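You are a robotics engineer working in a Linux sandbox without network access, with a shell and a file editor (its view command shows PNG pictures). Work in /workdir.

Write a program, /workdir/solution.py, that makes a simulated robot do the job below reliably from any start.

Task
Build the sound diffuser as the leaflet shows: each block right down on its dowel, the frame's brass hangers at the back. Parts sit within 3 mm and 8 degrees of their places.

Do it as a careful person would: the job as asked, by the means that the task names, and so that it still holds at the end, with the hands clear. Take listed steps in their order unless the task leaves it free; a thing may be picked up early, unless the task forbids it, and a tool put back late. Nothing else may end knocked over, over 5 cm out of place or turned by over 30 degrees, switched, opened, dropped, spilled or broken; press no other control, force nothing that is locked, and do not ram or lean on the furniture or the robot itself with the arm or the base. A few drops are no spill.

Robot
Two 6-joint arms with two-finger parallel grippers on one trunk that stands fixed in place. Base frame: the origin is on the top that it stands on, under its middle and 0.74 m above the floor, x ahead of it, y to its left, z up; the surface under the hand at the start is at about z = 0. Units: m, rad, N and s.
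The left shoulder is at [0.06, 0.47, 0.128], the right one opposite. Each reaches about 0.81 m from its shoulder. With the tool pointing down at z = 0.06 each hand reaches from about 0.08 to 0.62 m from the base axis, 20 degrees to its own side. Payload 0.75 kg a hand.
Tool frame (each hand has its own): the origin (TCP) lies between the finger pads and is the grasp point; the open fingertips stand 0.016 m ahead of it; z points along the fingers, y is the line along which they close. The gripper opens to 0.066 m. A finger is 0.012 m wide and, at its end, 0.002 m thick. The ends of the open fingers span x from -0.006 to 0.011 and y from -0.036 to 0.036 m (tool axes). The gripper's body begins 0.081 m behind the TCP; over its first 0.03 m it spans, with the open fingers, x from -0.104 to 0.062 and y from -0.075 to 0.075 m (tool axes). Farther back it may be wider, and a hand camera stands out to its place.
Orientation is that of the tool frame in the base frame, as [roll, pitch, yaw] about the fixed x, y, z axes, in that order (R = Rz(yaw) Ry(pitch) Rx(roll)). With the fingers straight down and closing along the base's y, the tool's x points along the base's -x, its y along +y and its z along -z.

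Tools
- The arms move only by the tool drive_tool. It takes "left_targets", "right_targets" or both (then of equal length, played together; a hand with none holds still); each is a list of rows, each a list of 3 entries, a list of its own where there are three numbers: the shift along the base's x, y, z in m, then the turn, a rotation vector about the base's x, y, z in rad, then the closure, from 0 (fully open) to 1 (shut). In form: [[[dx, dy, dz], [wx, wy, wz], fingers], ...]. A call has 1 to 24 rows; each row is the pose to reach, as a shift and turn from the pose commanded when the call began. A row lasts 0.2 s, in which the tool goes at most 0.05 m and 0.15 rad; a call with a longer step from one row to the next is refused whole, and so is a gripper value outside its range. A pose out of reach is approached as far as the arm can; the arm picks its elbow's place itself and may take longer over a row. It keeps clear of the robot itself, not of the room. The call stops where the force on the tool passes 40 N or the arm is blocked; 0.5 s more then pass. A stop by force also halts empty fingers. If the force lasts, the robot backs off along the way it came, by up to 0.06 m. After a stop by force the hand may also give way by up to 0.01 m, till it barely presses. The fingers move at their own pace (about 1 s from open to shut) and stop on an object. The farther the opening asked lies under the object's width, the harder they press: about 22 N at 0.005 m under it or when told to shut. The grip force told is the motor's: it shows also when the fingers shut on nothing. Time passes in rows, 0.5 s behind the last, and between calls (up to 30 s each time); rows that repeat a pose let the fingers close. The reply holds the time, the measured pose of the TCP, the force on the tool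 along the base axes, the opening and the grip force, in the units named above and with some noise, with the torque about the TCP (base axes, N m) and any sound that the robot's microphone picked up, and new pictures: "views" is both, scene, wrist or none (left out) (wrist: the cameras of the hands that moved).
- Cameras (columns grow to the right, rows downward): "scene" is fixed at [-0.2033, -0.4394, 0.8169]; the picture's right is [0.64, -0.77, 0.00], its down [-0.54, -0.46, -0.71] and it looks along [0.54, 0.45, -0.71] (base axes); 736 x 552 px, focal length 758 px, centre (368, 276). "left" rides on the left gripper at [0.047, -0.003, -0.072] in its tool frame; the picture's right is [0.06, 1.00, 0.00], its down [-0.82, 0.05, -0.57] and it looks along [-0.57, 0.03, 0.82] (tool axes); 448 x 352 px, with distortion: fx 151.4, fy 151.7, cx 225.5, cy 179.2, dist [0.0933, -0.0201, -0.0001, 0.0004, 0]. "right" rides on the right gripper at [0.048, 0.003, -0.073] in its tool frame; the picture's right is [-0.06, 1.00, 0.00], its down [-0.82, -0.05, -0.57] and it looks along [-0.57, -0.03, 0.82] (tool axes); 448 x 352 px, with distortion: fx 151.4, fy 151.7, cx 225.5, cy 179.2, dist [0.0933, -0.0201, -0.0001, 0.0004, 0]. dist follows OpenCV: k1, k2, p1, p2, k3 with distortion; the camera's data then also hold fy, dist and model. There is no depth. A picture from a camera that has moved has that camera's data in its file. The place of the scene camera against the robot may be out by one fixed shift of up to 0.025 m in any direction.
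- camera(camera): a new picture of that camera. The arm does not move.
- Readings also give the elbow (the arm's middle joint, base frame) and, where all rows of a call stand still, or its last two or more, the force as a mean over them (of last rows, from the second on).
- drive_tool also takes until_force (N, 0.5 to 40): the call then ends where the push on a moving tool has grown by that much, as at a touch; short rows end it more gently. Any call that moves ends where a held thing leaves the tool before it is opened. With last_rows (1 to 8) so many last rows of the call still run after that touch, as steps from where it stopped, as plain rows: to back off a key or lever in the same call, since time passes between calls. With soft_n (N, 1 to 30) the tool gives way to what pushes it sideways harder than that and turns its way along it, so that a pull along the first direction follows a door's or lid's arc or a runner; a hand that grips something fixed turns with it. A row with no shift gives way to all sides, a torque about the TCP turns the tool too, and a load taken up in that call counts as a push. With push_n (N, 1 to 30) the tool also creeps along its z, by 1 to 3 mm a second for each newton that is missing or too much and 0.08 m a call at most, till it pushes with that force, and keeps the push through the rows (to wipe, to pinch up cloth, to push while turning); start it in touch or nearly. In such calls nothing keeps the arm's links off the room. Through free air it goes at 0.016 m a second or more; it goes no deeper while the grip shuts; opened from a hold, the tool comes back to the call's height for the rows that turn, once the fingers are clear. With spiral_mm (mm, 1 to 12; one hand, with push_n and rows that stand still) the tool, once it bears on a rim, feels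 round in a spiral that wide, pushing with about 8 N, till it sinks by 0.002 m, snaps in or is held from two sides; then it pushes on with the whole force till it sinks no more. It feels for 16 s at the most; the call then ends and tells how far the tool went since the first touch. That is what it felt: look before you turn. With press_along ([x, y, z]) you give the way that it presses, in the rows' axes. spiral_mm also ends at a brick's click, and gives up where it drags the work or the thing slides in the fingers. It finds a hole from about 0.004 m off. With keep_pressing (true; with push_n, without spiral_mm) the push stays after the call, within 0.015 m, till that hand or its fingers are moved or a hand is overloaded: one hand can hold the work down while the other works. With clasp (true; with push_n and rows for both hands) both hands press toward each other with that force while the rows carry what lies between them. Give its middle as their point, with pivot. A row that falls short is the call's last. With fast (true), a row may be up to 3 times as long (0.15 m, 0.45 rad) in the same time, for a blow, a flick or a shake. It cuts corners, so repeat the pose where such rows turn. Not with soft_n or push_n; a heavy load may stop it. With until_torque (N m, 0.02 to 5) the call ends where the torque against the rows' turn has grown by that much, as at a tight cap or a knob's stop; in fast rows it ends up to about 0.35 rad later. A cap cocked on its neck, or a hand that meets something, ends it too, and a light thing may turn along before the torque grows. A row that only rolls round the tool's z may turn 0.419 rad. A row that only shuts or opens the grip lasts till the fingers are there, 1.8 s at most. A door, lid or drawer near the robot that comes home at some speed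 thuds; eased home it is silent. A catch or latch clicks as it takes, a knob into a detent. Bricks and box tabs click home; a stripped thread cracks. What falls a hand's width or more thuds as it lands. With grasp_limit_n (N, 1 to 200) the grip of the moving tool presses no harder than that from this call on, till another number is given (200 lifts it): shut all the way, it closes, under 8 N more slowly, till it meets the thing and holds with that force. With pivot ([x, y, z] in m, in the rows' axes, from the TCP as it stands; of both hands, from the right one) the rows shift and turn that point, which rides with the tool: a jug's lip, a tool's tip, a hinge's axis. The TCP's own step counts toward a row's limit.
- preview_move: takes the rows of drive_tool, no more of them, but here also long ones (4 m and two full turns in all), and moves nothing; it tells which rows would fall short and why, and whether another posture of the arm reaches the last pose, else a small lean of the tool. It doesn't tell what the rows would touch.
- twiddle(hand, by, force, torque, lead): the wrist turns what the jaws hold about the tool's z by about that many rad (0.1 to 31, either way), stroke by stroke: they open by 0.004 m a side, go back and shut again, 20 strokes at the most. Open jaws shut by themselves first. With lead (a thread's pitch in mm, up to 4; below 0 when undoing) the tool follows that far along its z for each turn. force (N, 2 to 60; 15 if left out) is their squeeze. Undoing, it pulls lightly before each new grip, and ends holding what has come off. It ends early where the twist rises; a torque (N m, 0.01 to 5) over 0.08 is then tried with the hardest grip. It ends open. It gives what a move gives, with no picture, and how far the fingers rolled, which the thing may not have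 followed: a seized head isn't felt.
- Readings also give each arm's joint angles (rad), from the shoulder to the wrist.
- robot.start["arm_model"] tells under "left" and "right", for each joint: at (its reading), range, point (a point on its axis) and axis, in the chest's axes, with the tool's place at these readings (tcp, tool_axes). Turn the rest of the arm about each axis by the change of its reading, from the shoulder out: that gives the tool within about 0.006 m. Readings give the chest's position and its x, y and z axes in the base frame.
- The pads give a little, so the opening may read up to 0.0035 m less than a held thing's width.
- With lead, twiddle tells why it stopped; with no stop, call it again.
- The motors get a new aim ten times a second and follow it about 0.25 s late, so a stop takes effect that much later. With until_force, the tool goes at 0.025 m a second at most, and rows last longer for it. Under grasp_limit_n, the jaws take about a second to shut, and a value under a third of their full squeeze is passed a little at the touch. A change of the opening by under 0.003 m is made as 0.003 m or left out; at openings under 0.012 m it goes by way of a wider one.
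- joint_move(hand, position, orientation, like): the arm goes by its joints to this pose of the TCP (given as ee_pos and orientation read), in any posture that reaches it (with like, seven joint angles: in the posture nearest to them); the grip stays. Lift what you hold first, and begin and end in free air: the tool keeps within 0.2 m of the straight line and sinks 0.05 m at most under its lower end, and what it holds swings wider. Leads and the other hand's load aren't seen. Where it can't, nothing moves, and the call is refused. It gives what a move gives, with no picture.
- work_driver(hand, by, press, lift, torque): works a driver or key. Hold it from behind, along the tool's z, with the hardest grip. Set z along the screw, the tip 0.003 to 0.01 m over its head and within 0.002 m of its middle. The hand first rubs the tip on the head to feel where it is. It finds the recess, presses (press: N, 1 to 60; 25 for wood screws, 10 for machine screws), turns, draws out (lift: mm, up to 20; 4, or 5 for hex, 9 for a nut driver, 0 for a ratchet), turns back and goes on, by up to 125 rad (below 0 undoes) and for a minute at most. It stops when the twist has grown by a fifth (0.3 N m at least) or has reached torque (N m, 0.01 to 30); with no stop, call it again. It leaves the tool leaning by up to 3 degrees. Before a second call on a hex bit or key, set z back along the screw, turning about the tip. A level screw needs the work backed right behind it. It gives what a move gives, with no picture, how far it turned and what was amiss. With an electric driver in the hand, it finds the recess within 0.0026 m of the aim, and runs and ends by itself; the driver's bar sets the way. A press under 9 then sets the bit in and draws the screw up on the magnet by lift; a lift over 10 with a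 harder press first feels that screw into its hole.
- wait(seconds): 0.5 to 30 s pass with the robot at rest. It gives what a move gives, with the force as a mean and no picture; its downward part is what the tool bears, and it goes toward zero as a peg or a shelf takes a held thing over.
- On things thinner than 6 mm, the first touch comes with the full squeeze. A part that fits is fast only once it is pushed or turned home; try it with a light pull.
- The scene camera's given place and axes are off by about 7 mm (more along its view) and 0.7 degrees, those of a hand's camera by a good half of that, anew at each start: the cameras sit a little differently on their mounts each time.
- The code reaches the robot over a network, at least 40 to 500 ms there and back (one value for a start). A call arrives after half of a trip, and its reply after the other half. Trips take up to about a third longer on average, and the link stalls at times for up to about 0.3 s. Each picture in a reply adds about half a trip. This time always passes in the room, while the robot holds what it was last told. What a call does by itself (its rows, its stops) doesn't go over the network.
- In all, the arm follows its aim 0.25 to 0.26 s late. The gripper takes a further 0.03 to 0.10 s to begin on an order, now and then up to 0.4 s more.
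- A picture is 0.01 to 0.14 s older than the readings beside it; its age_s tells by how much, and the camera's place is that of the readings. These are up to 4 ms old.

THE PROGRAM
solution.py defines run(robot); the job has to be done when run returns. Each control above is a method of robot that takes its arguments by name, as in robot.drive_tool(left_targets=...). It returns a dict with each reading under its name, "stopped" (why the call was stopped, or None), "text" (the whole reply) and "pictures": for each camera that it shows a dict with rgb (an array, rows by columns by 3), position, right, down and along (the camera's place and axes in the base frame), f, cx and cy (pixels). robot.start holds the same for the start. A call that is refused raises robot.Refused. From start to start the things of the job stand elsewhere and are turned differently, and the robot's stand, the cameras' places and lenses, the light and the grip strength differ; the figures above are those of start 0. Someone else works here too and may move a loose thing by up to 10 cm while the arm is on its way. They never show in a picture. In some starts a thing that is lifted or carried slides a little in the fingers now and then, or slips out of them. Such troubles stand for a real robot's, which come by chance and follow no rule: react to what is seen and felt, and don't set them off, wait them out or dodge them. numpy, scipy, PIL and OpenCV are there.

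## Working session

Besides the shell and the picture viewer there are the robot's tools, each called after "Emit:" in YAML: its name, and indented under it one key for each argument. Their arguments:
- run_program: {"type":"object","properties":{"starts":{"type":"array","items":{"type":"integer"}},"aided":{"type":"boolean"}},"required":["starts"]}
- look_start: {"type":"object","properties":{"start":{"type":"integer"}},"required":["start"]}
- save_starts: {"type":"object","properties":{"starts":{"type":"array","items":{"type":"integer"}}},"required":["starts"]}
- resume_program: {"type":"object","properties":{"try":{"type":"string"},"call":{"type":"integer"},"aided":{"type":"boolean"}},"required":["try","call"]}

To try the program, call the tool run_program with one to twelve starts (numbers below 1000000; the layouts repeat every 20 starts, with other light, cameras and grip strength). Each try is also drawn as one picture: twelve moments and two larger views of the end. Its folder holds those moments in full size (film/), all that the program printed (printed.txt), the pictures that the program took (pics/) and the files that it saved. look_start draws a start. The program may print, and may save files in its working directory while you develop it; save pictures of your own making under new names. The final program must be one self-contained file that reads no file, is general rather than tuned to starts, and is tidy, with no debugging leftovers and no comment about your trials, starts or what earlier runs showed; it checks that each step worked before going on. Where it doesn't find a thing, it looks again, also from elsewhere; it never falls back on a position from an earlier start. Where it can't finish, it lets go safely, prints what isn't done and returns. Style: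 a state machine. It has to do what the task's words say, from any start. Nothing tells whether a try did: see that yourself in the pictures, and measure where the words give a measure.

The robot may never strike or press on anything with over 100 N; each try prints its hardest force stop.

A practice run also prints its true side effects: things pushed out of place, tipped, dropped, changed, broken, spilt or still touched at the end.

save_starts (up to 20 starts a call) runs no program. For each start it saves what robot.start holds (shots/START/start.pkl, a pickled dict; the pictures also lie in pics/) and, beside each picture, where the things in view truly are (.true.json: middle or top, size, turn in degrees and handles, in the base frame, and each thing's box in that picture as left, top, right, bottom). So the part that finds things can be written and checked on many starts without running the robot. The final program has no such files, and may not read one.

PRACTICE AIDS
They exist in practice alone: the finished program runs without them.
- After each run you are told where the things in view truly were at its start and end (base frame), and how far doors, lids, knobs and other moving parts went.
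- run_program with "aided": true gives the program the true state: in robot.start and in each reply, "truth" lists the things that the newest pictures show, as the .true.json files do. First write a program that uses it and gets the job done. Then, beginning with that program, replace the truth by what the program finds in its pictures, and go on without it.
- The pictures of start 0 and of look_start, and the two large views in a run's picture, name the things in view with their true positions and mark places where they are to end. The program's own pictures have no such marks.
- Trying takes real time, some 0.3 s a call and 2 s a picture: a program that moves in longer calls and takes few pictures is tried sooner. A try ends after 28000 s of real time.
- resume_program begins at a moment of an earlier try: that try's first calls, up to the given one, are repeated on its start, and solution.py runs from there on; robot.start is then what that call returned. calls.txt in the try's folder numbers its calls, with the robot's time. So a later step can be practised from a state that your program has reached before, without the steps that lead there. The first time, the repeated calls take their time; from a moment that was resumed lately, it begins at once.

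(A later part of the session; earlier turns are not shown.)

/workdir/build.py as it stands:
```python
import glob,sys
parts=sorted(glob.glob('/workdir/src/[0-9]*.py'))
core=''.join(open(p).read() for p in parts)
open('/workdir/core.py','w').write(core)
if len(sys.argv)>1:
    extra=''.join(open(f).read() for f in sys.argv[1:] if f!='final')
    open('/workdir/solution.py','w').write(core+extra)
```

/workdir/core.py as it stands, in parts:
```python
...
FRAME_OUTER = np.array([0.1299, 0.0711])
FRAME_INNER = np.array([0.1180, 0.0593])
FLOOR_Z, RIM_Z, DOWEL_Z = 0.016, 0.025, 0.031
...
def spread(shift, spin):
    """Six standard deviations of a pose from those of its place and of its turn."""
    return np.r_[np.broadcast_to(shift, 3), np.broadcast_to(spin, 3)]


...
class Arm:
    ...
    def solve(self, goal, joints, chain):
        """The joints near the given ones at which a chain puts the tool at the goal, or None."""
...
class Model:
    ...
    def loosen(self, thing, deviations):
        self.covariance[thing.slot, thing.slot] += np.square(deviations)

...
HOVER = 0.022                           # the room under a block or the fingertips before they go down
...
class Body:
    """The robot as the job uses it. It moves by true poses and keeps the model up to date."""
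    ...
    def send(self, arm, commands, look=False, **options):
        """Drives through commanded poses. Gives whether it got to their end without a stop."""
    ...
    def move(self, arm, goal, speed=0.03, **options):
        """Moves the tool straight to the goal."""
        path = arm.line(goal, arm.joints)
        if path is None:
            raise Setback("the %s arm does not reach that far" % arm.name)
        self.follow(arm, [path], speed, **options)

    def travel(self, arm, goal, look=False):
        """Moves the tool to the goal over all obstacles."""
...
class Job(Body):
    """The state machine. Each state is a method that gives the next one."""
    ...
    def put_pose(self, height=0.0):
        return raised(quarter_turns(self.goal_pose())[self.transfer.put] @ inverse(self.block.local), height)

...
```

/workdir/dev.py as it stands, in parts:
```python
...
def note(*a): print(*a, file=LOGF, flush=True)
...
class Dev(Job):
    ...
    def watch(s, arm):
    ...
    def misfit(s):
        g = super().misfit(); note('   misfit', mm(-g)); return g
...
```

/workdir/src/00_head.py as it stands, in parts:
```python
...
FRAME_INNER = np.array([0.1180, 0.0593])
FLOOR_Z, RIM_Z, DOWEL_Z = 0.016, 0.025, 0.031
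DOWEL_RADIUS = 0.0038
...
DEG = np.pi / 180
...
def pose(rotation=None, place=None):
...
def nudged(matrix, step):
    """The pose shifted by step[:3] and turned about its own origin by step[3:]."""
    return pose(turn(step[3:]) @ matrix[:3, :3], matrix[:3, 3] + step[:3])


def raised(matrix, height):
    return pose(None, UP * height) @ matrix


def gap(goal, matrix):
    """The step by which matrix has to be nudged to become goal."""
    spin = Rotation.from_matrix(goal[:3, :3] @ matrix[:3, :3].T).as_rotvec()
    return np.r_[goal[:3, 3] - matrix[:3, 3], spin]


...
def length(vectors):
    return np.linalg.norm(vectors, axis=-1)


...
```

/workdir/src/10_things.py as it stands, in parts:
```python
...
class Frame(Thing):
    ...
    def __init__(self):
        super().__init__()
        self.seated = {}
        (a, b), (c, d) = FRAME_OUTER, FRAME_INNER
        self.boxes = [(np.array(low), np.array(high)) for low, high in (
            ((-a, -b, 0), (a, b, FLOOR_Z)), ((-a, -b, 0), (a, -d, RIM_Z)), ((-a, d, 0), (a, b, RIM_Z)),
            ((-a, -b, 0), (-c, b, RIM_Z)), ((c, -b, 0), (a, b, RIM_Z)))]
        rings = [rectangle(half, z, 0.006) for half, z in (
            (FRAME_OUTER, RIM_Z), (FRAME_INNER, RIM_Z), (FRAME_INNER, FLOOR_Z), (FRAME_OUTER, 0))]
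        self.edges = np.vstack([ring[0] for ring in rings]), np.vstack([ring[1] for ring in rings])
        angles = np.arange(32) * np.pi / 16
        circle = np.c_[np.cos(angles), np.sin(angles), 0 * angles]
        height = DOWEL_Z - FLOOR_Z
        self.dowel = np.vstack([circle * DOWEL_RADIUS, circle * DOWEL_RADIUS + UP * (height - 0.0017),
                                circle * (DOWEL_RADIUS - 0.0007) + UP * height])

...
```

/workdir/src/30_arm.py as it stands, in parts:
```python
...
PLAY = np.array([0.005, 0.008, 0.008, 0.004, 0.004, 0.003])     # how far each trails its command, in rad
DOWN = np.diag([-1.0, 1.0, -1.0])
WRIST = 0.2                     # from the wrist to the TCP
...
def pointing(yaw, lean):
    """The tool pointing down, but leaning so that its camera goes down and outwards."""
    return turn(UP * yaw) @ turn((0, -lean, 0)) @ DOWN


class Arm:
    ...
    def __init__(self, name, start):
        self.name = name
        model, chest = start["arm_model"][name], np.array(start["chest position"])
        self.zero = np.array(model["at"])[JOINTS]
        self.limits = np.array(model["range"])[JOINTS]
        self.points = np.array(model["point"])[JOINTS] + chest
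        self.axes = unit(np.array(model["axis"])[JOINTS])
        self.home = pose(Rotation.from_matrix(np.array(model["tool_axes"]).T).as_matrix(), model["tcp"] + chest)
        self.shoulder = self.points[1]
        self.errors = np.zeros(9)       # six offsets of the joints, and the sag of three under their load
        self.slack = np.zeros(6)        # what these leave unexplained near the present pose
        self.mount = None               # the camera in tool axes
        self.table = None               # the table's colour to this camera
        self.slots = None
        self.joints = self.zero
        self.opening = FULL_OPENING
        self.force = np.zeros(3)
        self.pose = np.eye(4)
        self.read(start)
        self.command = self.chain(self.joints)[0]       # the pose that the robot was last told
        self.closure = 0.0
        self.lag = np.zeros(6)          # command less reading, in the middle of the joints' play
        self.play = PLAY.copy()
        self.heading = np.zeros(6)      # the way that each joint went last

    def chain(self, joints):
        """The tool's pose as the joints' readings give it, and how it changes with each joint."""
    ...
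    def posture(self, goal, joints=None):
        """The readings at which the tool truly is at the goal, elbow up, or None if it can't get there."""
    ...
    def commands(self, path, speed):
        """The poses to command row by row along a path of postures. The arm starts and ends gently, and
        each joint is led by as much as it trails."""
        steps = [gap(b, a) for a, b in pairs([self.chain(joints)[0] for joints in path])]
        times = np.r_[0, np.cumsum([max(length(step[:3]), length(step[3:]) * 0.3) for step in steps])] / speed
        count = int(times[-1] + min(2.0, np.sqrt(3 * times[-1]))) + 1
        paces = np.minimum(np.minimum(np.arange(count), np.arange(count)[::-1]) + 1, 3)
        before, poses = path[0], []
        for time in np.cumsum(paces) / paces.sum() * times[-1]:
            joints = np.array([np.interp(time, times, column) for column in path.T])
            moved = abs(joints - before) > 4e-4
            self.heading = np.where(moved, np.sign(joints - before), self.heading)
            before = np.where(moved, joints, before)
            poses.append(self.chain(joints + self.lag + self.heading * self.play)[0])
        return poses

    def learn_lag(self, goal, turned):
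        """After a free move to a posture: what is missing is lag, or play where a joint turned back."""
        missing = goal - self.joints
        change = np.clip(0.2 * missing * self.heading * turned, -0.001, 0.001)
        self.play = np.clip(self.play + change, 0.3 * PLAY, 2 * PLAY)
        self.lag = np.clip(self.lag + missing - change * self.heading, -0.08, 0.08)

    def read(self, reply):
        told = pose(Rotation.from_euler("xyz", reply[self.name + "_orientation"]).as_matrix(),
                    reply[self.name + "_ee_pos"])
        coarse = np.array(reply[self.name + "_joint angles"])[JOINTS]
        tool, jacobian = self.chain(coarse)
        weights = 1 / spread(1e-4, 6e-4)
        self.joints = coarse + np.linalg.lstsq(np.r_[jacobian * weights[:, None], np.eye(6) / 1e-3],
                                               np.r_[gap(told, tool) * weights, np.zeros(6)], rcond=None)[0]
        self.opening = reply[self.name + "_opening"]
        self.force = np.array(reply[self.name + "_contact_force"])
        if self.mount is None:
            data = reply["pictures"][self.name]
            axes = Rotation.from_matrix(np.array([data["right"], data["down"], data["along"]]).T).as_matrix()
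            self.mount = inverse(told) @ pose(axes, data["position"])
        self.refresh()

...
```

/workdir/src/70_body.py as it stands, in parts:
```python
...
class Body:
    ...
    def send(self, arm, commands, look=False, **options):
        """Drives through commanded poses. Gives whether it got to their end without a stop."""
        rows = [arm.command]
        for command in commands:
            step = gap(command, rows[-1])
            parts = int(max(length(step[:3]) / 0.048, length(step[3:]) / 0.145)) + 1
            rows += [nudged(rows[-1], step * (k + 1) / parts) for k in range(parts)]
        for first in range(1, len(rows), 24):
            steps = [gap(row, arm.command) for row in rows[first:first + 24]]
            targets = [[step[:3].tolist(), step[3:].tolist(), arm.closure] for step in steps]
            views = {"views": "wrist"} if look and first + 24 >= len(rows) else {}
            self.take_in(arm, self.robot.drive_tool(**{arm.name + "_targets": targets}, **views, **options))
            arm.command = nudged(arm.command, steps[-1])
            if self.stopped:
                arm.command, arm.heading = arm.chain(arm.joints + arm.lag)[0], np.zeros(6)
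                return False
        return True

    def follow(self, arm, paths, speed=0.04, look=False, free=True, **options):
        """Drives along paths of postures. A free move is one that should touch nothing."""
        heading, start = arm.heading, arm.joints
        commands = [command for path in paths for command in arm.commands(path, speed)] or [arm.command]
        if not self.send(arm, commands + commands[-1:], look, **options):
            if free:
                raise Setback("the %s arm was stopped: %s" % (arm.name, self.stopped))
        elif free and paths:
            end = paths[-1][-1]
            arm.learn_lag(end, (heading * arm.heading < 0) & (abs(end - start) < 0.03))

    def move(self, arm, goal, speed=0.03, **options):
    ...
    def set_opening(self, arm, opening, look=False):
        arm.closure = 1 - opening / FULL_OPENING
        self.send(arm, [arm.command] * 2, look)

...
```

```bash
cd /workdir; python3 - <<'EOF'
p='src/00_head.py'; s=open(p).read()
s=s.replace("FLOOR_Z, RIM_Z, DOWEL_Z = 0.016, 0.025, 0.031","FLOOR_Z, RIM_Z, DOWEL_Z = 0.015, 0.025, 0.031")
open(p,'w').write(s)
p='src/30_arm.py'; s=open(p).read()
s=s.replace('''        self.command = self.chain(self.joints)[0]       # the pose that the robot was last told
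''','''        self.command = self.chain(self.joints)[0]       # the pose that the robot was last told
        if length(gap(pose(DOWN), self.command)[3:]) < 0.08:
            self.command[:3, :3] = DOWN
''')
open(p,'w').write(s)
EOF
cat > exp2.py <<'EOF'


import pickle
def run(robot):
    b=Body(robot); rng=np.random.default_rng(1); out=[]
    for arm,at,yaw in ((b.arms[0],(.29,.12,.09),-90),(b.arms[1],(.28,-.04,.07),0)):
        other=b.arms[1] if arm is b.arms[0] else b.arms[0]
        b.travel(other,pose(pointing(0,0),(.27,.42*np.sign(other.shoulder[1]),.25)))
        goal=pose(pointing(yaw*DEG,15*DEG),at)
        b.travel(arm,raised(goal,.15)); b.move(arm,raised(goal,.02)); b.move(arm,goal)
        for rows,wind,height in ((2,0,.012),(5,0,.012),(2,1,.012),(4,1,.012),(8,1,.012),(4,2,.02)):
            for rep in range(6):
                g=nudged(goal,np.r_[rng.normal(size=3)*.0012,rng.normal(size=3)*.004]) if rep else goal
                q=arm.posture(g,arm.joints); top=arm.posture(raised(g,height),q)
                d=np.sign(q-top); w=np.array([.008,0,0,.012,0,.012])*wind
                top=top-d*w
                if not wind: d[[0,3,5]]=0
                path=[top-d*arm.play]*2+[top+(q-top)*(k+1)/rows+d*arm.play for k in range(rows)]
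                cmds=[arm.chain(x+arm.lag)[0] for x in path]
                b.send(arm,cmds+cmds[-1:])
                out.append((arm.name,rows,wind,height,(arm.joints-q),arm.chain(q)[1]))
    pickle.dump(out,open('exp.pkl','wb'))
EOF
python3 build.py exp2.py
```

```text
(no output)
```

Emit:
run_program:
  starts: [0,3,6]

```text
start 0: the program ran to its end; ended at 168 s after 80 calls; force stops 0; side effects: none; picture: runs/007_start0/film.png
truly, at the start (base frame, m): diffuser frame middle [0.303, 0.054, 0.016], turned -92.0 degrees; extra long block middle [0.388, 0.423, 0.057], turned -83.0 degrees; extra long block middle [0.399, -0.151, 0.057], turned -95.0 degrees; extra long block middle [0.395, 0.354, 0.057], turned -81.0 degrees; long block middle [0.402, -0.22, 0.044], turned -95.0 degrees; long block middle [0.401, 0.283, 0.044], turned -89.0 degrees; extra long block middle [0.401, -0.288, 0.057], turned -92.0 degrees; medium block middle [0.318, 0.414, 0.032], turned -87.0 degrees; long block middle [0.331, -0.15, 0.044], turned -93.0 degrees; long block middle [0.324, 0.343, 0.044], turned -90.0 degrees; medium block middle [0.329, -0.222, 0.032], turned -95.0 degrees; medium block middle [0.333, 0.274, 0.032], turned -80.0 degrees; medium block middle [0.33, -0.29, 0.032], turned -87.0 degrees; medium block middle [0.246, 0.405, 0.032], turned -88.0 degrees; short block middle [0.261, -0.15, 0.019], turned -91.0 degrees; short block middle [0.253, 0.337, 0.019], turned -80.0 degrees
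truly, at the end (base frame, m): diffuser frame middle [0.303, 0.054, 0.016], turned -92.0 degrees; extra long block middle [0.388, 0.423, 0.057], turned -83.0 degrees; extra long block middle [0.399, -0.151, 0.057], turned -95.0 degrees; extra long block middle [0.395, 0.354, 0.057], turned -81.0 degrees; long block middle [0.402, -0.22, 0.044], turned -95.0 degrees; long block middle [0.401, 0.283, 0.044], turned -89.0 degrees; medium block middle [0.318, 0.414, 0.032], turned -87.0 degrees; long block middle [0.331, -0.15, 0.044], turned -93.0 degrees; long block middle [0.324, 0.343, 0.044], turned -90.0 degrees; medium block middle [0.329, -0.222, 0.032], turned -95.0 degrees; medium block middle [0.333, 0.274, 0.032], turned -80.0 degrees; medium block middle [0.33, -0.29, 0.032], turned -87.0 degrees; medium block middle [0.246, 0.405, 0.032], turned -88.0 degrees; short block middle [0.261, -0.15, 0.019], turned -91.0 degrees; short block middle [0.253, 0.337, 0.019], turned -80.0 degrees; short block middle [0.261, -0.22, 0.019], turned -96.0 degrees

start 3: the program ran to its end; ended at 177 s after 80 calls; force stops 0; side effects: none; picture: runs/007_start3/film.png
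truly, at the start (base frame, m): diffuser frame middle [0.327, 0.118, 0.016], turned -82.0 degrees; extra long block middle [0.402, 0.461, 0.057], turned -89.0 degrees; extra long block middle [0.4, -0.105, 0.057], turned -98.0 degrees; extra long block middle [0.401, 0.392, 0.057], turned -87.0 degrees; long block middle [0.399, -0.175, 0.044], turned -98.0 degrees; long block middle [0.399, 0.32, 0.044], turned -95.0 degrees; extra long block middle [0.41, -0.252, 0.057], turned 167.0 degrees; medium block middle [0.331, 0.46, 0.032], turned -93.0 degrees; long block middle [0.332, -0.101, 0.044], turned -95.0 degrees; long block middle [0.33, 0.389, 0.044], turned -96.0 degrees; medium block middle [0.326, -0.173, 0.032], turned -98.0 degrees; medium block middle [0.331, 0.319, 0.032], turned -86.0 degrees; medium block middle [0.324, -0.242, 0.032], turned -90.0 degrees; medium block middle [0.258, 0.458, 0.032], turned -94.0 degrees; short block middle [0.262, -0.098, 0.019], turned -94.0 degrees; short block middle [0.259, -0.168, 0.019], turned -98.0 degrees
truly, at the end (base frame, m): diffuser frame middle [0.258, 0.121, 0.016], turned -83.0 degrees; extra long block middle [0.402, 0.461, 0.057], turned -89.0 degrees; extra long block middle [0.4, -0.105, 0.057], turned -98.0 degrees; extra long block middle [0.401, 0.392, 0.057], turned -87.0 degrees; long block middle [0.399, -0.175, 0.044], turned -98.0 degrees; long block middle [0.399, 0.32, 0.044], turned -95.0 degrees; extra long block middle [0.41, -0.252, 0.057], turned 167.0 degrees; medium block middle [0.331, 0.46, 0.032], turned -93.0 degrees; long block middle [0.332, -0.101, 0.044], turned -95.0 degrees; long block middle [0.33, 0.389, 0.044], turned -96.0 degrees; medium block middle [0.326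, -0.173, 0.032], turned -98.0 degrees; medium block middle [0.331, 0.319, 0.032], turned -86.0 degrees; medium block middle [0.324, -0.242, 0.032], turned -90.0 degrees; medium block middle [0.258, 0.458, 0.032], turned -94.0 degrees; short block middle [0.262, -0.098, 0.019], turned -94.0 degrees; short block middle [0.259, 0.39, 0.019], turned -86.0 degrees

start 6: the program ran to its end; ended at 186 s after 80 calls; force stops 0; side effects: none; picture: runs/007_start6/film.png
truly, at the start (base frame, m): diffuser frame middle [0.201, 0.015, 0.016], turned -84.0 degrees; extra long block middle [0.294, 0.369, 0.057], turned 80.0 degrees; extra long block middle [0.312, -0.198, 0.057], turned 57.0 degrees; extra long block middle [0.301, 0.283, 0.057], turned -89.0 degrees; long block middle [0.302, -0.27, 0.044], turned -95.0 degrees; long block middle [0.297, 0.212, 0.044], turned -97.0 degrees; extra long block middle [0.301, -0.338, 0.057], turned -92.0 degrees; medium block middle [0.234, 0.353, 0.032], turned -95.0 degrees; long block middle [0.231, -0.199, 0.044], turned -93.0 degrees; long block middle [0.23, 0.283, 0.044], turned -98.0 degrees; medium block middle [0.229, -0.272, 0.032], turned -95.0 degrees; medium block middle [0.228, 0.213, 0.032], turned -88.0 degrees; medium block middle [0.23, -0.34, 0.032], turned -87.0 degrees; medium block middle [0.161, 0.355, 0.032], turned -96.0 degrees; short block middle [0.161, -0.2, 0.019], turned -91.0 degrees; short block middle [0.159, 0.287, 0.019], turned -88.0 degrees
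truly, at the end (base frame, m): diffuser frame middle [0.201, 0.015, 0.016], turned -84.0 degrees; extra long block middle [0.294, 0.369, 0.057], turned 80.0 degrees; extra long block middle [0.312, -0.198, 0.057], turned 57.0 degrees; extra long block middle [0.301, 0.283, 0.057], turned -89.0 degrees; long block middle [0.302, -0.27, 0.044], turned -95.0 degrees; long block middle [0.297, 0.212, 0.044], turned -97.0 degrees; extra long block middle [0.301, -0.338, 0.057], turned -92.0 degrees; medium block middle [0.234, 0.353, 0.032], turned -95.0 degrees; long block middle [0.231, -0.199, 0.044], turned -93.0 degrees; long block middle [0.23, 0.283, 0.044], turned -98.0 degrees; medium block middle [0.229, -0.272, 0.032], turned -95.0 degrees; medium block middle [0.228, 0.213, 0.032], turned -88.0 degrees; medium block middle [0.23, -0.34, 0.032], turned -87.0 degrees; medium block middle [0.161, 0.355, 0.032], turned -96.0 degrees; short block middle [0.161, -0.2, 0.019], turned -91.0 degrees; short block middle [0.159, 0.287, 0.019], turned -88.0 degrees
```

```bash
cd /workdir; cat > a2.py <<'EOF'
import pickle,numpy as np,sys,glob
np.set_printoptions(suppress=True,linewidth=200,precision=1,formatter={'float':lambda x:'%5.1f'%x})
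for r in sorted(glob.glob(f'runs/{sys.argv[1]}_*')):
    out=pickle.load(open(r+'/exp.pkl','rb')); keys=[]
    for o in out:
        if o[:4] not in keys: keys.append(o[:4])
    for k in keys:
        d=np.array([o[4] for o in out if o[:4]==k]); J=[o[5] for o in out if o[:4]==k][0]; e=d@J.T; foot=e[:,:3]+np.cross(e[:,3:],[0,0,-.05])
        print(r[-6:],k,'mean',d.mean(0)*1e3,'sd',d.std(0,ddof=1)*1e3,'foot sd %.2f %.2f %.2f'%tuple(foot.std(0,ddof=1)*1e3),'mean',foot.mean(0)*1e3)
EOF
python3 a2.py 007; cat shots/*/pics/*.true.json | grep -o '"tilt": [0-9.-]*' | sort | uniq -c
```

```text
start0 ('left', 2, 0, 0.012) mean [ -4.4  -3.8   4.7  -0.3  -1.4  -3.4] sd [  3.3   2.1   3.4   3.1   2.9   5.1] foot sd 0.95 0.53 0.54 mean [  1.0   1.9   0.2]
start0 ('left', 5, 0, 0.012) mean [ -1.0  -2.9   3.2  -3.3  -1.4  -1.6] sd [  3.0   2.4   3.4   2.7   3.6   2.7] foot sd 0.76 0.97 0.38 mean [  0.5   1.2   0.2]
start0 ('left', 2, 1, 0.012) mean [ -0.8  -5.4   5.0  -0.7  -0.2  -1.5] sd [  1.5   3.2   2.6   1.8   1.4   2.1] foot sd 0.86 0.36 0.73 mean [ -0.4   1.3   0.7]
start0 ('left', 4, 1, 0.012) mean [ -1.7  -3.7   3.0   1.3   1.0  -2.6] sd [  1.3   1.1   1.2   2.1   2.6   1.7] foot sd 0.54 0.72 0.20 mean [ -0.2   1.0   0.6]
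start0 ('left', 8, 1, 0.012) mean [ -1.1  -4.7   4.4   1.5  -0.9  -2.4] sd [  2.1   1.9   1.8   2.5   2.6   3.8] foot sd 0.60 0.47 0.53 mean [ -0.4   0.9   0.7]
start0 ('left', 4, 2, 0.02) mean [  0.3  -3.1   3.3   0.5   0.3  -3.6] sd [  1.0   2.0   2.5   2.5   1.5   4.3] foot sd 0.61 0.32 0.16 mean [ -0.8   0.7   0.3]
start0 ('right', 2, 0, 0.012) mean [  0.6  -2.2   5.8   2.1  -3.3   0.6] sd [  1.7   3.2   4.1   0.9   4.4   3.2] foot sd 0.49 0.64 1.02 mean [ -1.2  -0.6  -0.7]
start0 ('right', 5, 0, 0.012) mean [  0.7   0.2   0.9   4.0   1.2  -2.0] sd [  1.4   1.1   2.3   1.8   3.2   3.0] foot sd 0.62 0.25 0.76 mean [ -1.3  -0.2  -0.6]
start0 ('right', 2, 1, 0.012) mean [  1.3  -3.4   5.6   2.7  -2.1  -2.7] sd [  3.0   2.9   4.7   2.5   3.9   4.5] foot sd 1.11 0.59 0.32 mean [ -1.6  -0.5  -0.1]
start0 ('right', 4, 1, 0.012) mean [  0.1  -1.2   2.1   3.1  -1.0  -2.2] sd [  1.3   1.0   2.8   1.3   3.2   2.2] foot sd 0.48 0.24 0.56 mean [ -0.9  -0.1  -0.2]
start0 ('right', 8, 1, 0.012) mean [  0.7  -1.1   2.9   2.6  -0.1  -2.2] sd [  0.7   1.8   2.1   2.2   3.1   2.9] foot sd 0.45 0.27 0.55 mean [ -1.2  -0.5  -0.5]
start0 ('right', 4, 2, 0.02) mean [  1.4  -0.6   1.7   0.9   2.0  -0.5] sd [  2.0   2.7   4.9   3.0   2.8   3.7] foot sd 0.68 0.80 0.37 mean [ -1.1  -0.6  -0.3]
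start3 ('left', 2, 0, 0.012) mean [  3.8   1.0  -0.4  -8.0  -6.1  11.1] sd [  1.9   2.3   2.9   2.9   2.1   4.4] foot sd 0.92 0.39 0.57 mean [  0.8  -0.9  -0.3]
start3 ('left', 5, 0, 0.012) mean [  5.3   2.1  -1.1  -9.4  -7.3  11.3] sd [  1.2   3.0   3.5   2.1   2.8   3.8] foot sd 0.51 0.62 0.44 mean [  0.8  -1.4  -0.6]
start3 ('left', 2, 1, 0.012) mean [  4.7   2.3  -3.2  -4.5  -3.5   8.3] sd [  2.8   2.4   2.4   2.7   2.5   3.1] foot sd 0.67 0.63 0.63 mean [  0.1  -1.9   0.0]
start3 ('left', 4, 1, 0.012) mean [  5.4   2.5  -4.0  -6.8  -2.4   8.8] sd [  1.7   1.7   1.3   4.1   1.9   5.2] foot sd 0.53 0.64 0.40 mean [  0.2  -1.8   0.1]
start3 ('left', 8, 1, 0.012) mean [  6.8   3.3  -2.7  -8.9  -2.9  11.4] sd [  1.5   1.9   2.9   3.2   4.5   3.3] foot sd 0.25 0.53 0.83 mean [ -0.2  -1.5  -0.7]
start3 ('left', 4, 2, 0.02) mean [  6.6   2.4  -1.7 -10.0  -6.8  12.7] sd [  1.0   2.0   3.2   3.2   3.5   2.7] foot sd 0.73 0.30 0.65 mean [  0.4  -1.7  -0.5]
start3 ('right', 2, 0, 0.012) mean [ -0.2   3.5  -6.7   2.5   5.6  -1.4] sd [  1.3   2.8   4.7   1.7   3.4   3.3] foot sd 0.62 0.82 0.76 mean [ -0.1   0.6   0.1]
start3 ('right', 5, 0, 0.012) mean [  0.1   3.0  -7.7   2.6   8.0  -1.9] sd [  1.1   0.9   1.9   1.7   3.1   2.2] foot sd 0.31 0.72 0.48 mean [ -0.2   0.5   0.6]
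start3 ('right', 2, 1, 0.012) mean [  2.1   2.2  -4.6   2.0   3.7  -1.3] sd [  1.0   2.0   3.7   2.1   3.1   4.1] foot sd 0.29 0.60 0.42 mean [ -1.1   1.0   0.2]
start3 ('right', 4, 1, 0.012) mean [  2.5   2.2  -7.1   0.9   7.3   0.5] sd [  1.1   1.3   1.5   3.3   2.6   4.0] foot sd 0.60 0.47 0.51 mean [ -0.9   1.0   0.9]
start3 ('right', 8, 1, 0.012) mean [  1.9   3.0  -6.3   1.7   6.8   1.1] sd [  0.7   1.9   2.6   2.2   2.8   2.1] foot sd 0.34 0.36 0.81 mean [ -0.9   0.7   0.3]
start3 ('right', 4, 2, 0.02) mean [  1.0   1.8  -4.8   2.4   4.4   1.0] sd [  2.0   2.4   3.6   1.5   3.4   2.3] foot sd 0.64 0.55 0.51 mean [ -0.7   0.7   0.4]
start6 ('left', 2, 0, 0.012) mean [  1.9   1.3  -3.1  -2.3   3.4   4.3] sd [  2.2   2.0   3.7   2.8   3.2   3.2] foot sd 1.04 0.23 0.60 mean [ -0.3  -0.4   0.3]
start6 ('left', 5, 0, 0.012) mean [  0.8   1.0  -1.9  -0.6   3.2   1.5] sd [  1.6   1.9   2.8   3.1   3.0   2.7] foot sd 0.72 0.37 0.26 mean [ -0.4  -0.0   0.0]
start6 ('left', 2, 1, 0.012) mean [  3.5   1.2  -2.6   0.8   2.8   1.9] sd [  2.4   1.4   1.4   2.4   3.4   2.2] foot sd 0.96 0.37 0.62 mean [ -1.3  -1.1   0.2]
start6 ('left', 4, 1, 0.012) mean [  2.7   1.2  -3.2   3.0   5.7   1.6] sd [  1.9   0.7   1.8   3.4   3.8   3.9] foot sd 0.46 0.36 0.40 mean [ -1.7  -0.9   0.4]
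start6 ('left', 8, 1, 0.012) mean [  3.1   0.4  -0.7   0.7   3.5   2.2] sd [  2.6   1.1   3.2   3.2   4.4   5.4] foot sd 0.75 0.58 0.45 mean [ -1.7  -0.4  -0.1]
start6 ('left', 4, 2, 0.02) mean [  5.8   0.6  -0.9  -1.7   2.4   4.6] sd [  1.5   1.3   2.2   2.9   3.0   3.9] foot sd 0.26 0.37 0.75 mean [ -2.1  -0.9  -0.1]
start6 ('right', 2, 0, 0.012) mean [ -0.9  -2.0   2.5  -0.2  -2.8  -4.6] sd [  1.8   1.4   2.4   2.5   1.9   4.0] foot sd 0.94 0.68 0.59 mean [  0.4  -0.2   0.2]
start6 ('right', 5, 0, 0.012) mean [ -0.6  -2.8   1.4   0.3  -0.6  -5.8] sd [  1.2   2.1   4.8   2.2   3.3   4.6] foot sd 0.68 0.78 0.52 mean [  0.2  -0.2   0.9]
start6 ('right', 2, 1, 0.012) mean [ -0.0  -0.3  -1.2   0.3  -1.5  -4.6] sd [  1.0   1.3   2.9   2.4   3.3   3.3] foot sd 0.57 0.32 1.01 mean [  0.2   0.8   0.5]
start6 ('right', 4, 1, 0.012) mean [ -1.0  -0.7  -1.1  -0.2  -0.0  -4.5] sd [  1.2   2.4   3.3   2.9   4.0   3.0] foot sd 0.24 0.20 0.66 mean [  0.6   0.1   0.7]
start6 ('right', 8, 1, 0.012) mean [ -0.7   0.2  -0.8  -1.0   0.9  -4.4] sd [  0.7   3.0   2.0   1.4   2.3   3.3] foot sd 0.38 0.38 1.42 mean [  0.5  -0.2   0.2]
start6 ('right', 4, 2, 0.02) mean [  1.1  -0.1  -3.1  -2.6   3.7  -4.1] sd [  1.1   2.2   3.9   1.4   3.2   3.1] foot sd 0.41 0.37 0.30 mean [  0.3   0.2   1.0]
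    960 "tilt": 0
```

```bash
cd /workdir; cat > a3.py <<'EOF'
import pickle,numpy as np,sys,glob
np.set_printoptions(suppress=True,linewidth=200,precision=2)
A=[];B=[];C=[];D=[]
for r in sorted(glob.glob(f'runs/007_*')):
    out=pickle.load(open(r+'/exp.pkl','rb')); rng=np.random.default_rng(1)
    G=np.array([np.r_[rng.normal(size=3)*.0012,rng.normal(size=3)*.004] if i%6 else np.zeros(6) for i in range(len(out))])
    E=np.array([o[5]@o[4] for o in out]); Q=np.array([o[4] for o in out]); GQ=np.array([np.linalg.solve(o[5],g) for o,g in zip(out,G)])
    for k in range(0,len(out),6):
        if out[k][2]==0: continue
        f=lambda X:X[k:k+6]-X[k:k+6].mean(0)
        A.append(f(G));B.append(f(E));C.append(f(Q));D.append(f(GQ))
A,B,C,D=map(np.vstack,(A,B,C,D))
print('cart sd',B.std(0)*1e3); print(np.corrcoef(B.T)); print('joint sd',C.std(0)*1e3); print(np.corrcoef(C.T))
print('slope on goal',[round(np.polyfit(A[:,i],B[:,i],1)[0],2) for i in range(6)],[round(np.polyfit(D[:,i],C[:,i],1)[0],2) for i in range(6)])
EOF
python3 a3.py; python3 - <<'EOF'
import pickle
C=pickle.load(open('/workdir/runs/006_start0/calls.pkl','rb'))
for n in (13,14,27,28,39,40): print(n,C[n][2]['right_ee_pos'],C[n][2]['right_orientation'],C[n][2]['right_joint angles'])
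print(C[14][2]['text'][:1500])
EOF
```

```text
cart sd [0.54 0.41 0.58 1.86 1.72 1.94]
[[ 1.    0.19 -0.18  0.11  0.03  0.21]
 [ 0.19  1.    0.11  0.14  0.07  0.09]
 [-0.18  0.11  1.    0.35  0.1  -0.26]
 [ 0.11  0.14  0.35  1.   -0.13 -0.01]
 [ 0.03  0.07  0.1  -0.13  1.    0.01]
 [ 0.21  0.09 -0.26 -0.01  0.01  1.  ]]
joint sd [1.52 1.84 2.62 2.39 2.86 3.17]
[[ 1.   -0.18  0.13 -0.6  -0.01  0.67]
 [-0.18  1.   -0.68  0.03  0.31 -0.14]
 [ 0.13 -0.68  1.   -0.09 -0.79  0.12]
 [-0.6   0.03 -0.09  1.    0.07 -0.77]
 [-0.01  0.31 -0.79  0.07  1.   -0.05]
 [ 0.67 -0.14  0.12 -0.77 -0.05  1.  ]]
slope on goal [np.float64(0.05), np.float64(0.08), np.float64(-0.03), np.float64(-0.04), np.float64(0.01), np.float64(-0.01)] [np.float64(0.03), np.float64(-0.0), np.float64(-0.0), np.float64(0.08), np.float64(-0.02), np.float64(0.02)]
13 [0.2585, -0.2921, 0.0351] [-3.136, 0.25, -3.107] [0.871, -0.155, 0.0, 2.477, -0.302, 0.677, 1.059]
14 [0.2583, -0.2918, 0.0343] [-3.14, 0.252, -3.103] [0.871, -0.154, 0.0, 2.48, -0.304, 0.668, 1.058]
27 [0.2634, -0.1538, 0.0316] [-3.14, 0.131, 3.128] [1.061, 0.215, 0.0, 1.995, -0.15, 0.876, 1.166]
28 [0.2635, -0.1538, 0.031] [3.141, 0.133, 3.126] [1.061, 0.216, 0.0, 1.997, -0.152, 0.873, 1.171]
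39 [0.289, -0.0032, 0.043] [3.129, 0.189, -1.59] [1.077, 0.557, 0.0, 1.398, 0.113, 1.028, -0.527]
40 [0.2894, -0.0032, 0.0431] [3.131, 0.189, -1.59] [1.077, 0.557, 0.0, 1.396, 0.112, 1.028, -0.527]
time_s: 47.7
left_ee_pos: [0.371, 0.3635, 0.2392]
left_orientation: [-3.093, 0.03, 3.138]
left_contact_force: [-0.8, -0.1, 0.3]
left_mean force: [-0.97, 0.09, 0.01]
left_torque: [0.04, 0.02, -0.01]
left_opening: 0.0659
left_grasp_force: 0.0
left_joint angles: [0.307, -0.131, 0.0, 1.684, 0.037, 1.545, 0.302]
left_elbow: [0.079, 0.4638, 0.4331]
right_ee_pos: [0.2583, -0.2918, 0.0343]
right_orientation: [-3.14, 0.252, -3.103]
right_contact_force: [-0.5, 0.4, 3.4]
right_mean force: [0.47, 0.75, 3.07]
right_torque: [0.05, -0.06, 0.06]
right_opening: 0.0374
right_grasp_force: 22.5
right_joint angles: [0.871, -0.154, 0.0, 2.48, -0.304, 0.668, 1.058]
right_elbow: [0.0681, -0.4601, 0.434]
right joints allow a turn about the tool's z of: [1.92, -4.014]
chest position: [0.0, 0.0, 0.1281]
chest axes: [[1.0, 0.0, 0.0], [0.0, 1.0, 0.0], [0.0, 0.0, 1.0]]
```

```bash
cd /workdir; python3 - <<'EOF'
p='src/30_arm.py'; s=open(p).read()
s=s.replace('''DOWN = np.diag''','''SCATTER = spread(0.0006, 0.002)     # how far from its command the tool happens to land
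IDLE = np.array([0.0007, 0.001, 0.001, 0.0012, 0.001, 0.0025])  # smaller turns of a joint are left out
DOWN = np.diag''')
s=s.replace('''        self.lag = np.zeros(6)          # command less reading, in the middle of the joints' play
        self.play = PLAY.copy()
        self.heading = np.zeros(6)      # the way that each joint went last
''','''        self.lag = np.zeros(6)          # command less reading, in the middle of the joints' play
        self.play = PLAY.copy()
        self.lag_covariance = np.diag(np.r_[np.full(6, 0.01), 0.3 * PLAY] ** 2)
        self.heading = np.zeros(6)      # the way that each joint went last; 0 if it was left idle
''')
s=s.replace('''        before, poses = path[0], []
''','''        before, poses, idle = path[0], [], np.ptp(path, axis=0) < IDLE
        path, self.heading = np.where(idle, path[0], path), np.zeros(6)
''')
a=s.index("    def learn_lag"); b=s.index("    def read(")
s=s[:a]+'''    def at_rest(self):
        """The command that holds the arm where it is, without a push."""
        return self.chain(self.joints + self.lag)[0]

    def learn_lag(self, start, goal):
        """Learns the joints' lag and play from where a free move between two postures has ended."""
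        way, moved = length(goal - start), self.heading != 0
        drift = np.r_[np.full(6, min(0.012, 0.008 * way)), PLAY * min(0.1, 0.1 * way)]
        self.lag_covariance += np.diag(drift ** 2)
        landing = np.linalg.pinv(self.chain(goal)[1], 1e-3) * SCATTER
        noise = (landing @ landing.T + np.eye(6) * min(0.002, 0.0005 + 0.002 * way) ** 2)[np.ix_(moved, moved)]
        rows = np.c_[np.eye(6), np.diag(self.heading)][moved]
        gain = self.lag_covariance @ rows.T @ np.linalg.inv(rows @ self.lag_covariance @ rows.T + noise)
        change = gain @ (goal - self.joints)[moved]
        self.lag_covariance -= gain @ rows @ self.lag_covariance
        self.lag = np.clip(self.lag + change[:6], -0.08, 0.08)
        self.play = np.clip(self.play + change[6:], 0.3 * PLAY, 2.5 * PLAY)

'''+s[b:]
open(p,'w').write(s)

p='src/70_body.py'; s=open(p).read()
s=s.replace("arm.command, arm.heading = arm.chain(arm.joints + arm.lag)[0], np.zeros(6)","arm.command = arm.at_rest()\n                arm.lag_covariance[:6, :6] += np.eye(6) * 0.02 ** 2")
s=s.replace('''        heading, start = arm.heading, arm.joints
''','''        start = arm.joints
''')
s=s.replace('''            end = paths[-1][-1]
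            arm.learn_lag(end, (heading * arm.heading < 0) & (abs(end - start) < 0.03))
''','''            arm.learn_lag(start, paths[-1][-1])
''')
s=s.replace("self.send(arm, [arm.command] * 2, look)","self.send(arm, [arm.at_rest()] * 2, look)")
open(p,'w').write(s)
p='src/10_things.py'; s=open(p).read()
s=s.replace("(FRAME_INNER, FLOOR_Z), (FRAME_OUTER, 0))]","(FRAME_INNER, FLOOR_Z))]")
open(p,'w').write(s)
EOF
cat > exp3.py <<'EOF'
LIMIT=1
def seat(s):
    arm, block, model = s.transfer.arm, s.block, s.model
    s.cell=(1,4); dowel=DOWEL_Z-FLOOR_Z
    s.travel(arm, s.put_pose(dowel + HOVER), look=True); s.watch(arm)
    s.move(arm,s.put_pose(dowel+.012),speed=.01)
    for off in ((0,0),(1.5,0),(-1.5,0),(2.5,0),(-2.5,0),(0,1.5),(0,-1.5),(0,2.5),(0,-2.5),(3.5,0),(0,-3.5)):
        o=pose(None,np.r_[off,0]*1e-3)
        note('#### offset',off)
        s.move(arm,o@s.put_pose(dowel+.003),speed=.006,look=True)
        model.loosen(block,spread(.001,1*DEG)); model.loosen(s.frame, spread((0.001, 0.001, 0), (0, 0, 0.5 * DEG))); s.watch(arm); s.misfit()
        s.move(arm,o@s.put_pose(dowel-.005),speed=.005,free=False); s.misfit()
        s.move(arm,o@s.put_pose(dowel-.012),speed=.005,free=False); s.misfit()
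        s.move(arm,raised(arm.pose,.004),speed=.005,free=False)
        s.move(arm,raised(arm.pose,dowel+.014+s.misfit()[2]),speed=.01,look=True)
        model.loosen(block,spread(.001,1*DEG)); model.loosen(s.frame, spread((0.001, 0.001, 0), (0, 0, 0.5 * DEG))); s.watch(arm); note('   frame',s.frame.place*1e3)
    return s.finish
Job.seat=seat
EOF
python3 build.py dev.py exp3.py
```

```text
(no output)
```

Emit:
run_program:
  starts: [0]
  aided: true

```text
start 0: the program ran to its end; ended at 154 s after 73 calls; force stops 0; side effects: dif block is still touched; picture: runs/008_start0/film.png
truly, at the start (base frame, m): diffuser frame middle [0.303, 0.054, 0.016], turned -92.0 degrees; extra long block middle [0.388, 0.423, 0.057], turned -83.0 degrees; extra long block middle [0.399, -0.151, 0.057], turned -95.0 degrees; extra long block middle [0.395, 0.354, 0.057], turned -81.0 degrees; long block middle [0.402, -0.22, 0.044], turned -95.0 degrees; long block middle [0.401, 0.283, 0.044], turned -89.0 degrees; extra long block middle [0.401, -0.288, 0.057], turned -92.0 degrees; medium block middle [0.318, 0.414, 0.032], turned -87.0 degrees; long block middle [0.331, -0.15, 0.044], turned -93.0 degrees; long block middle [0.324, 0.343, 0.044], turned -90.0 degrees; medium block middle [0.329, -0.222, 0.032], turned -95.0 degrees; medium block middle [0.333, 0.274, 0.032], turned -80.0 degrees; medium block middle [0.33, -0.29, 0.032], turned -87.0 degrees; medium block middle [0.246, 0.405, 0.032], turned -88.0 degrees; short block middle [0.261, -0.15, 0.019], turned -91.0 degrees; short block middle [0.253, 0.337, 0.019], turned -80.0 degrees
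truly, at the end (base frame, m): diffuser frame middle [0.303, 0.055, 0.016], turned -92.0 degrees; extra long block middle [0.388, 0.423, 0.057], turned -83.0 degrees; extra long block middle [0.399, -0.151, 0.057], turned -95.0 degrees; extra long block middle [0.395, 0.354, 0.057], turned -81.0 degrees; long block middle [0.402, -0.22, 0.044], turned -95.0 degrees; long block middle [0.401, 0.283, 0.044], turned -89.0 degrees; extra long block middle [0.401, -0.288, 0.057], turned -92.0 degrees; medium block middle [0.318, 0.414, 0.032], turned -87.0 degrees; long block middle [0.331, -0.15, 0.044], turned -93.0 degrees; long block middle [0.324, 0.343, 0.044], turned -90.0 degrees; medium block middle [0.329, -0.222, 0.032], turned -95.0 degrees; medium block middle [0.333, 0.274, 0.032], turned -80.0 degrees; medium block middle [0.33, -0.29, 0.032], turned -87.0 degrees; medium block middle [0.246, 0.405, 0.032], turned -88.0 degrees; short block middle [0.284, -0.408, 0.249], turned -91.0 degrees; short block middle [0.253, 0.337, 0.019], turned -80.0 degrees
seated 0 calls 73
```

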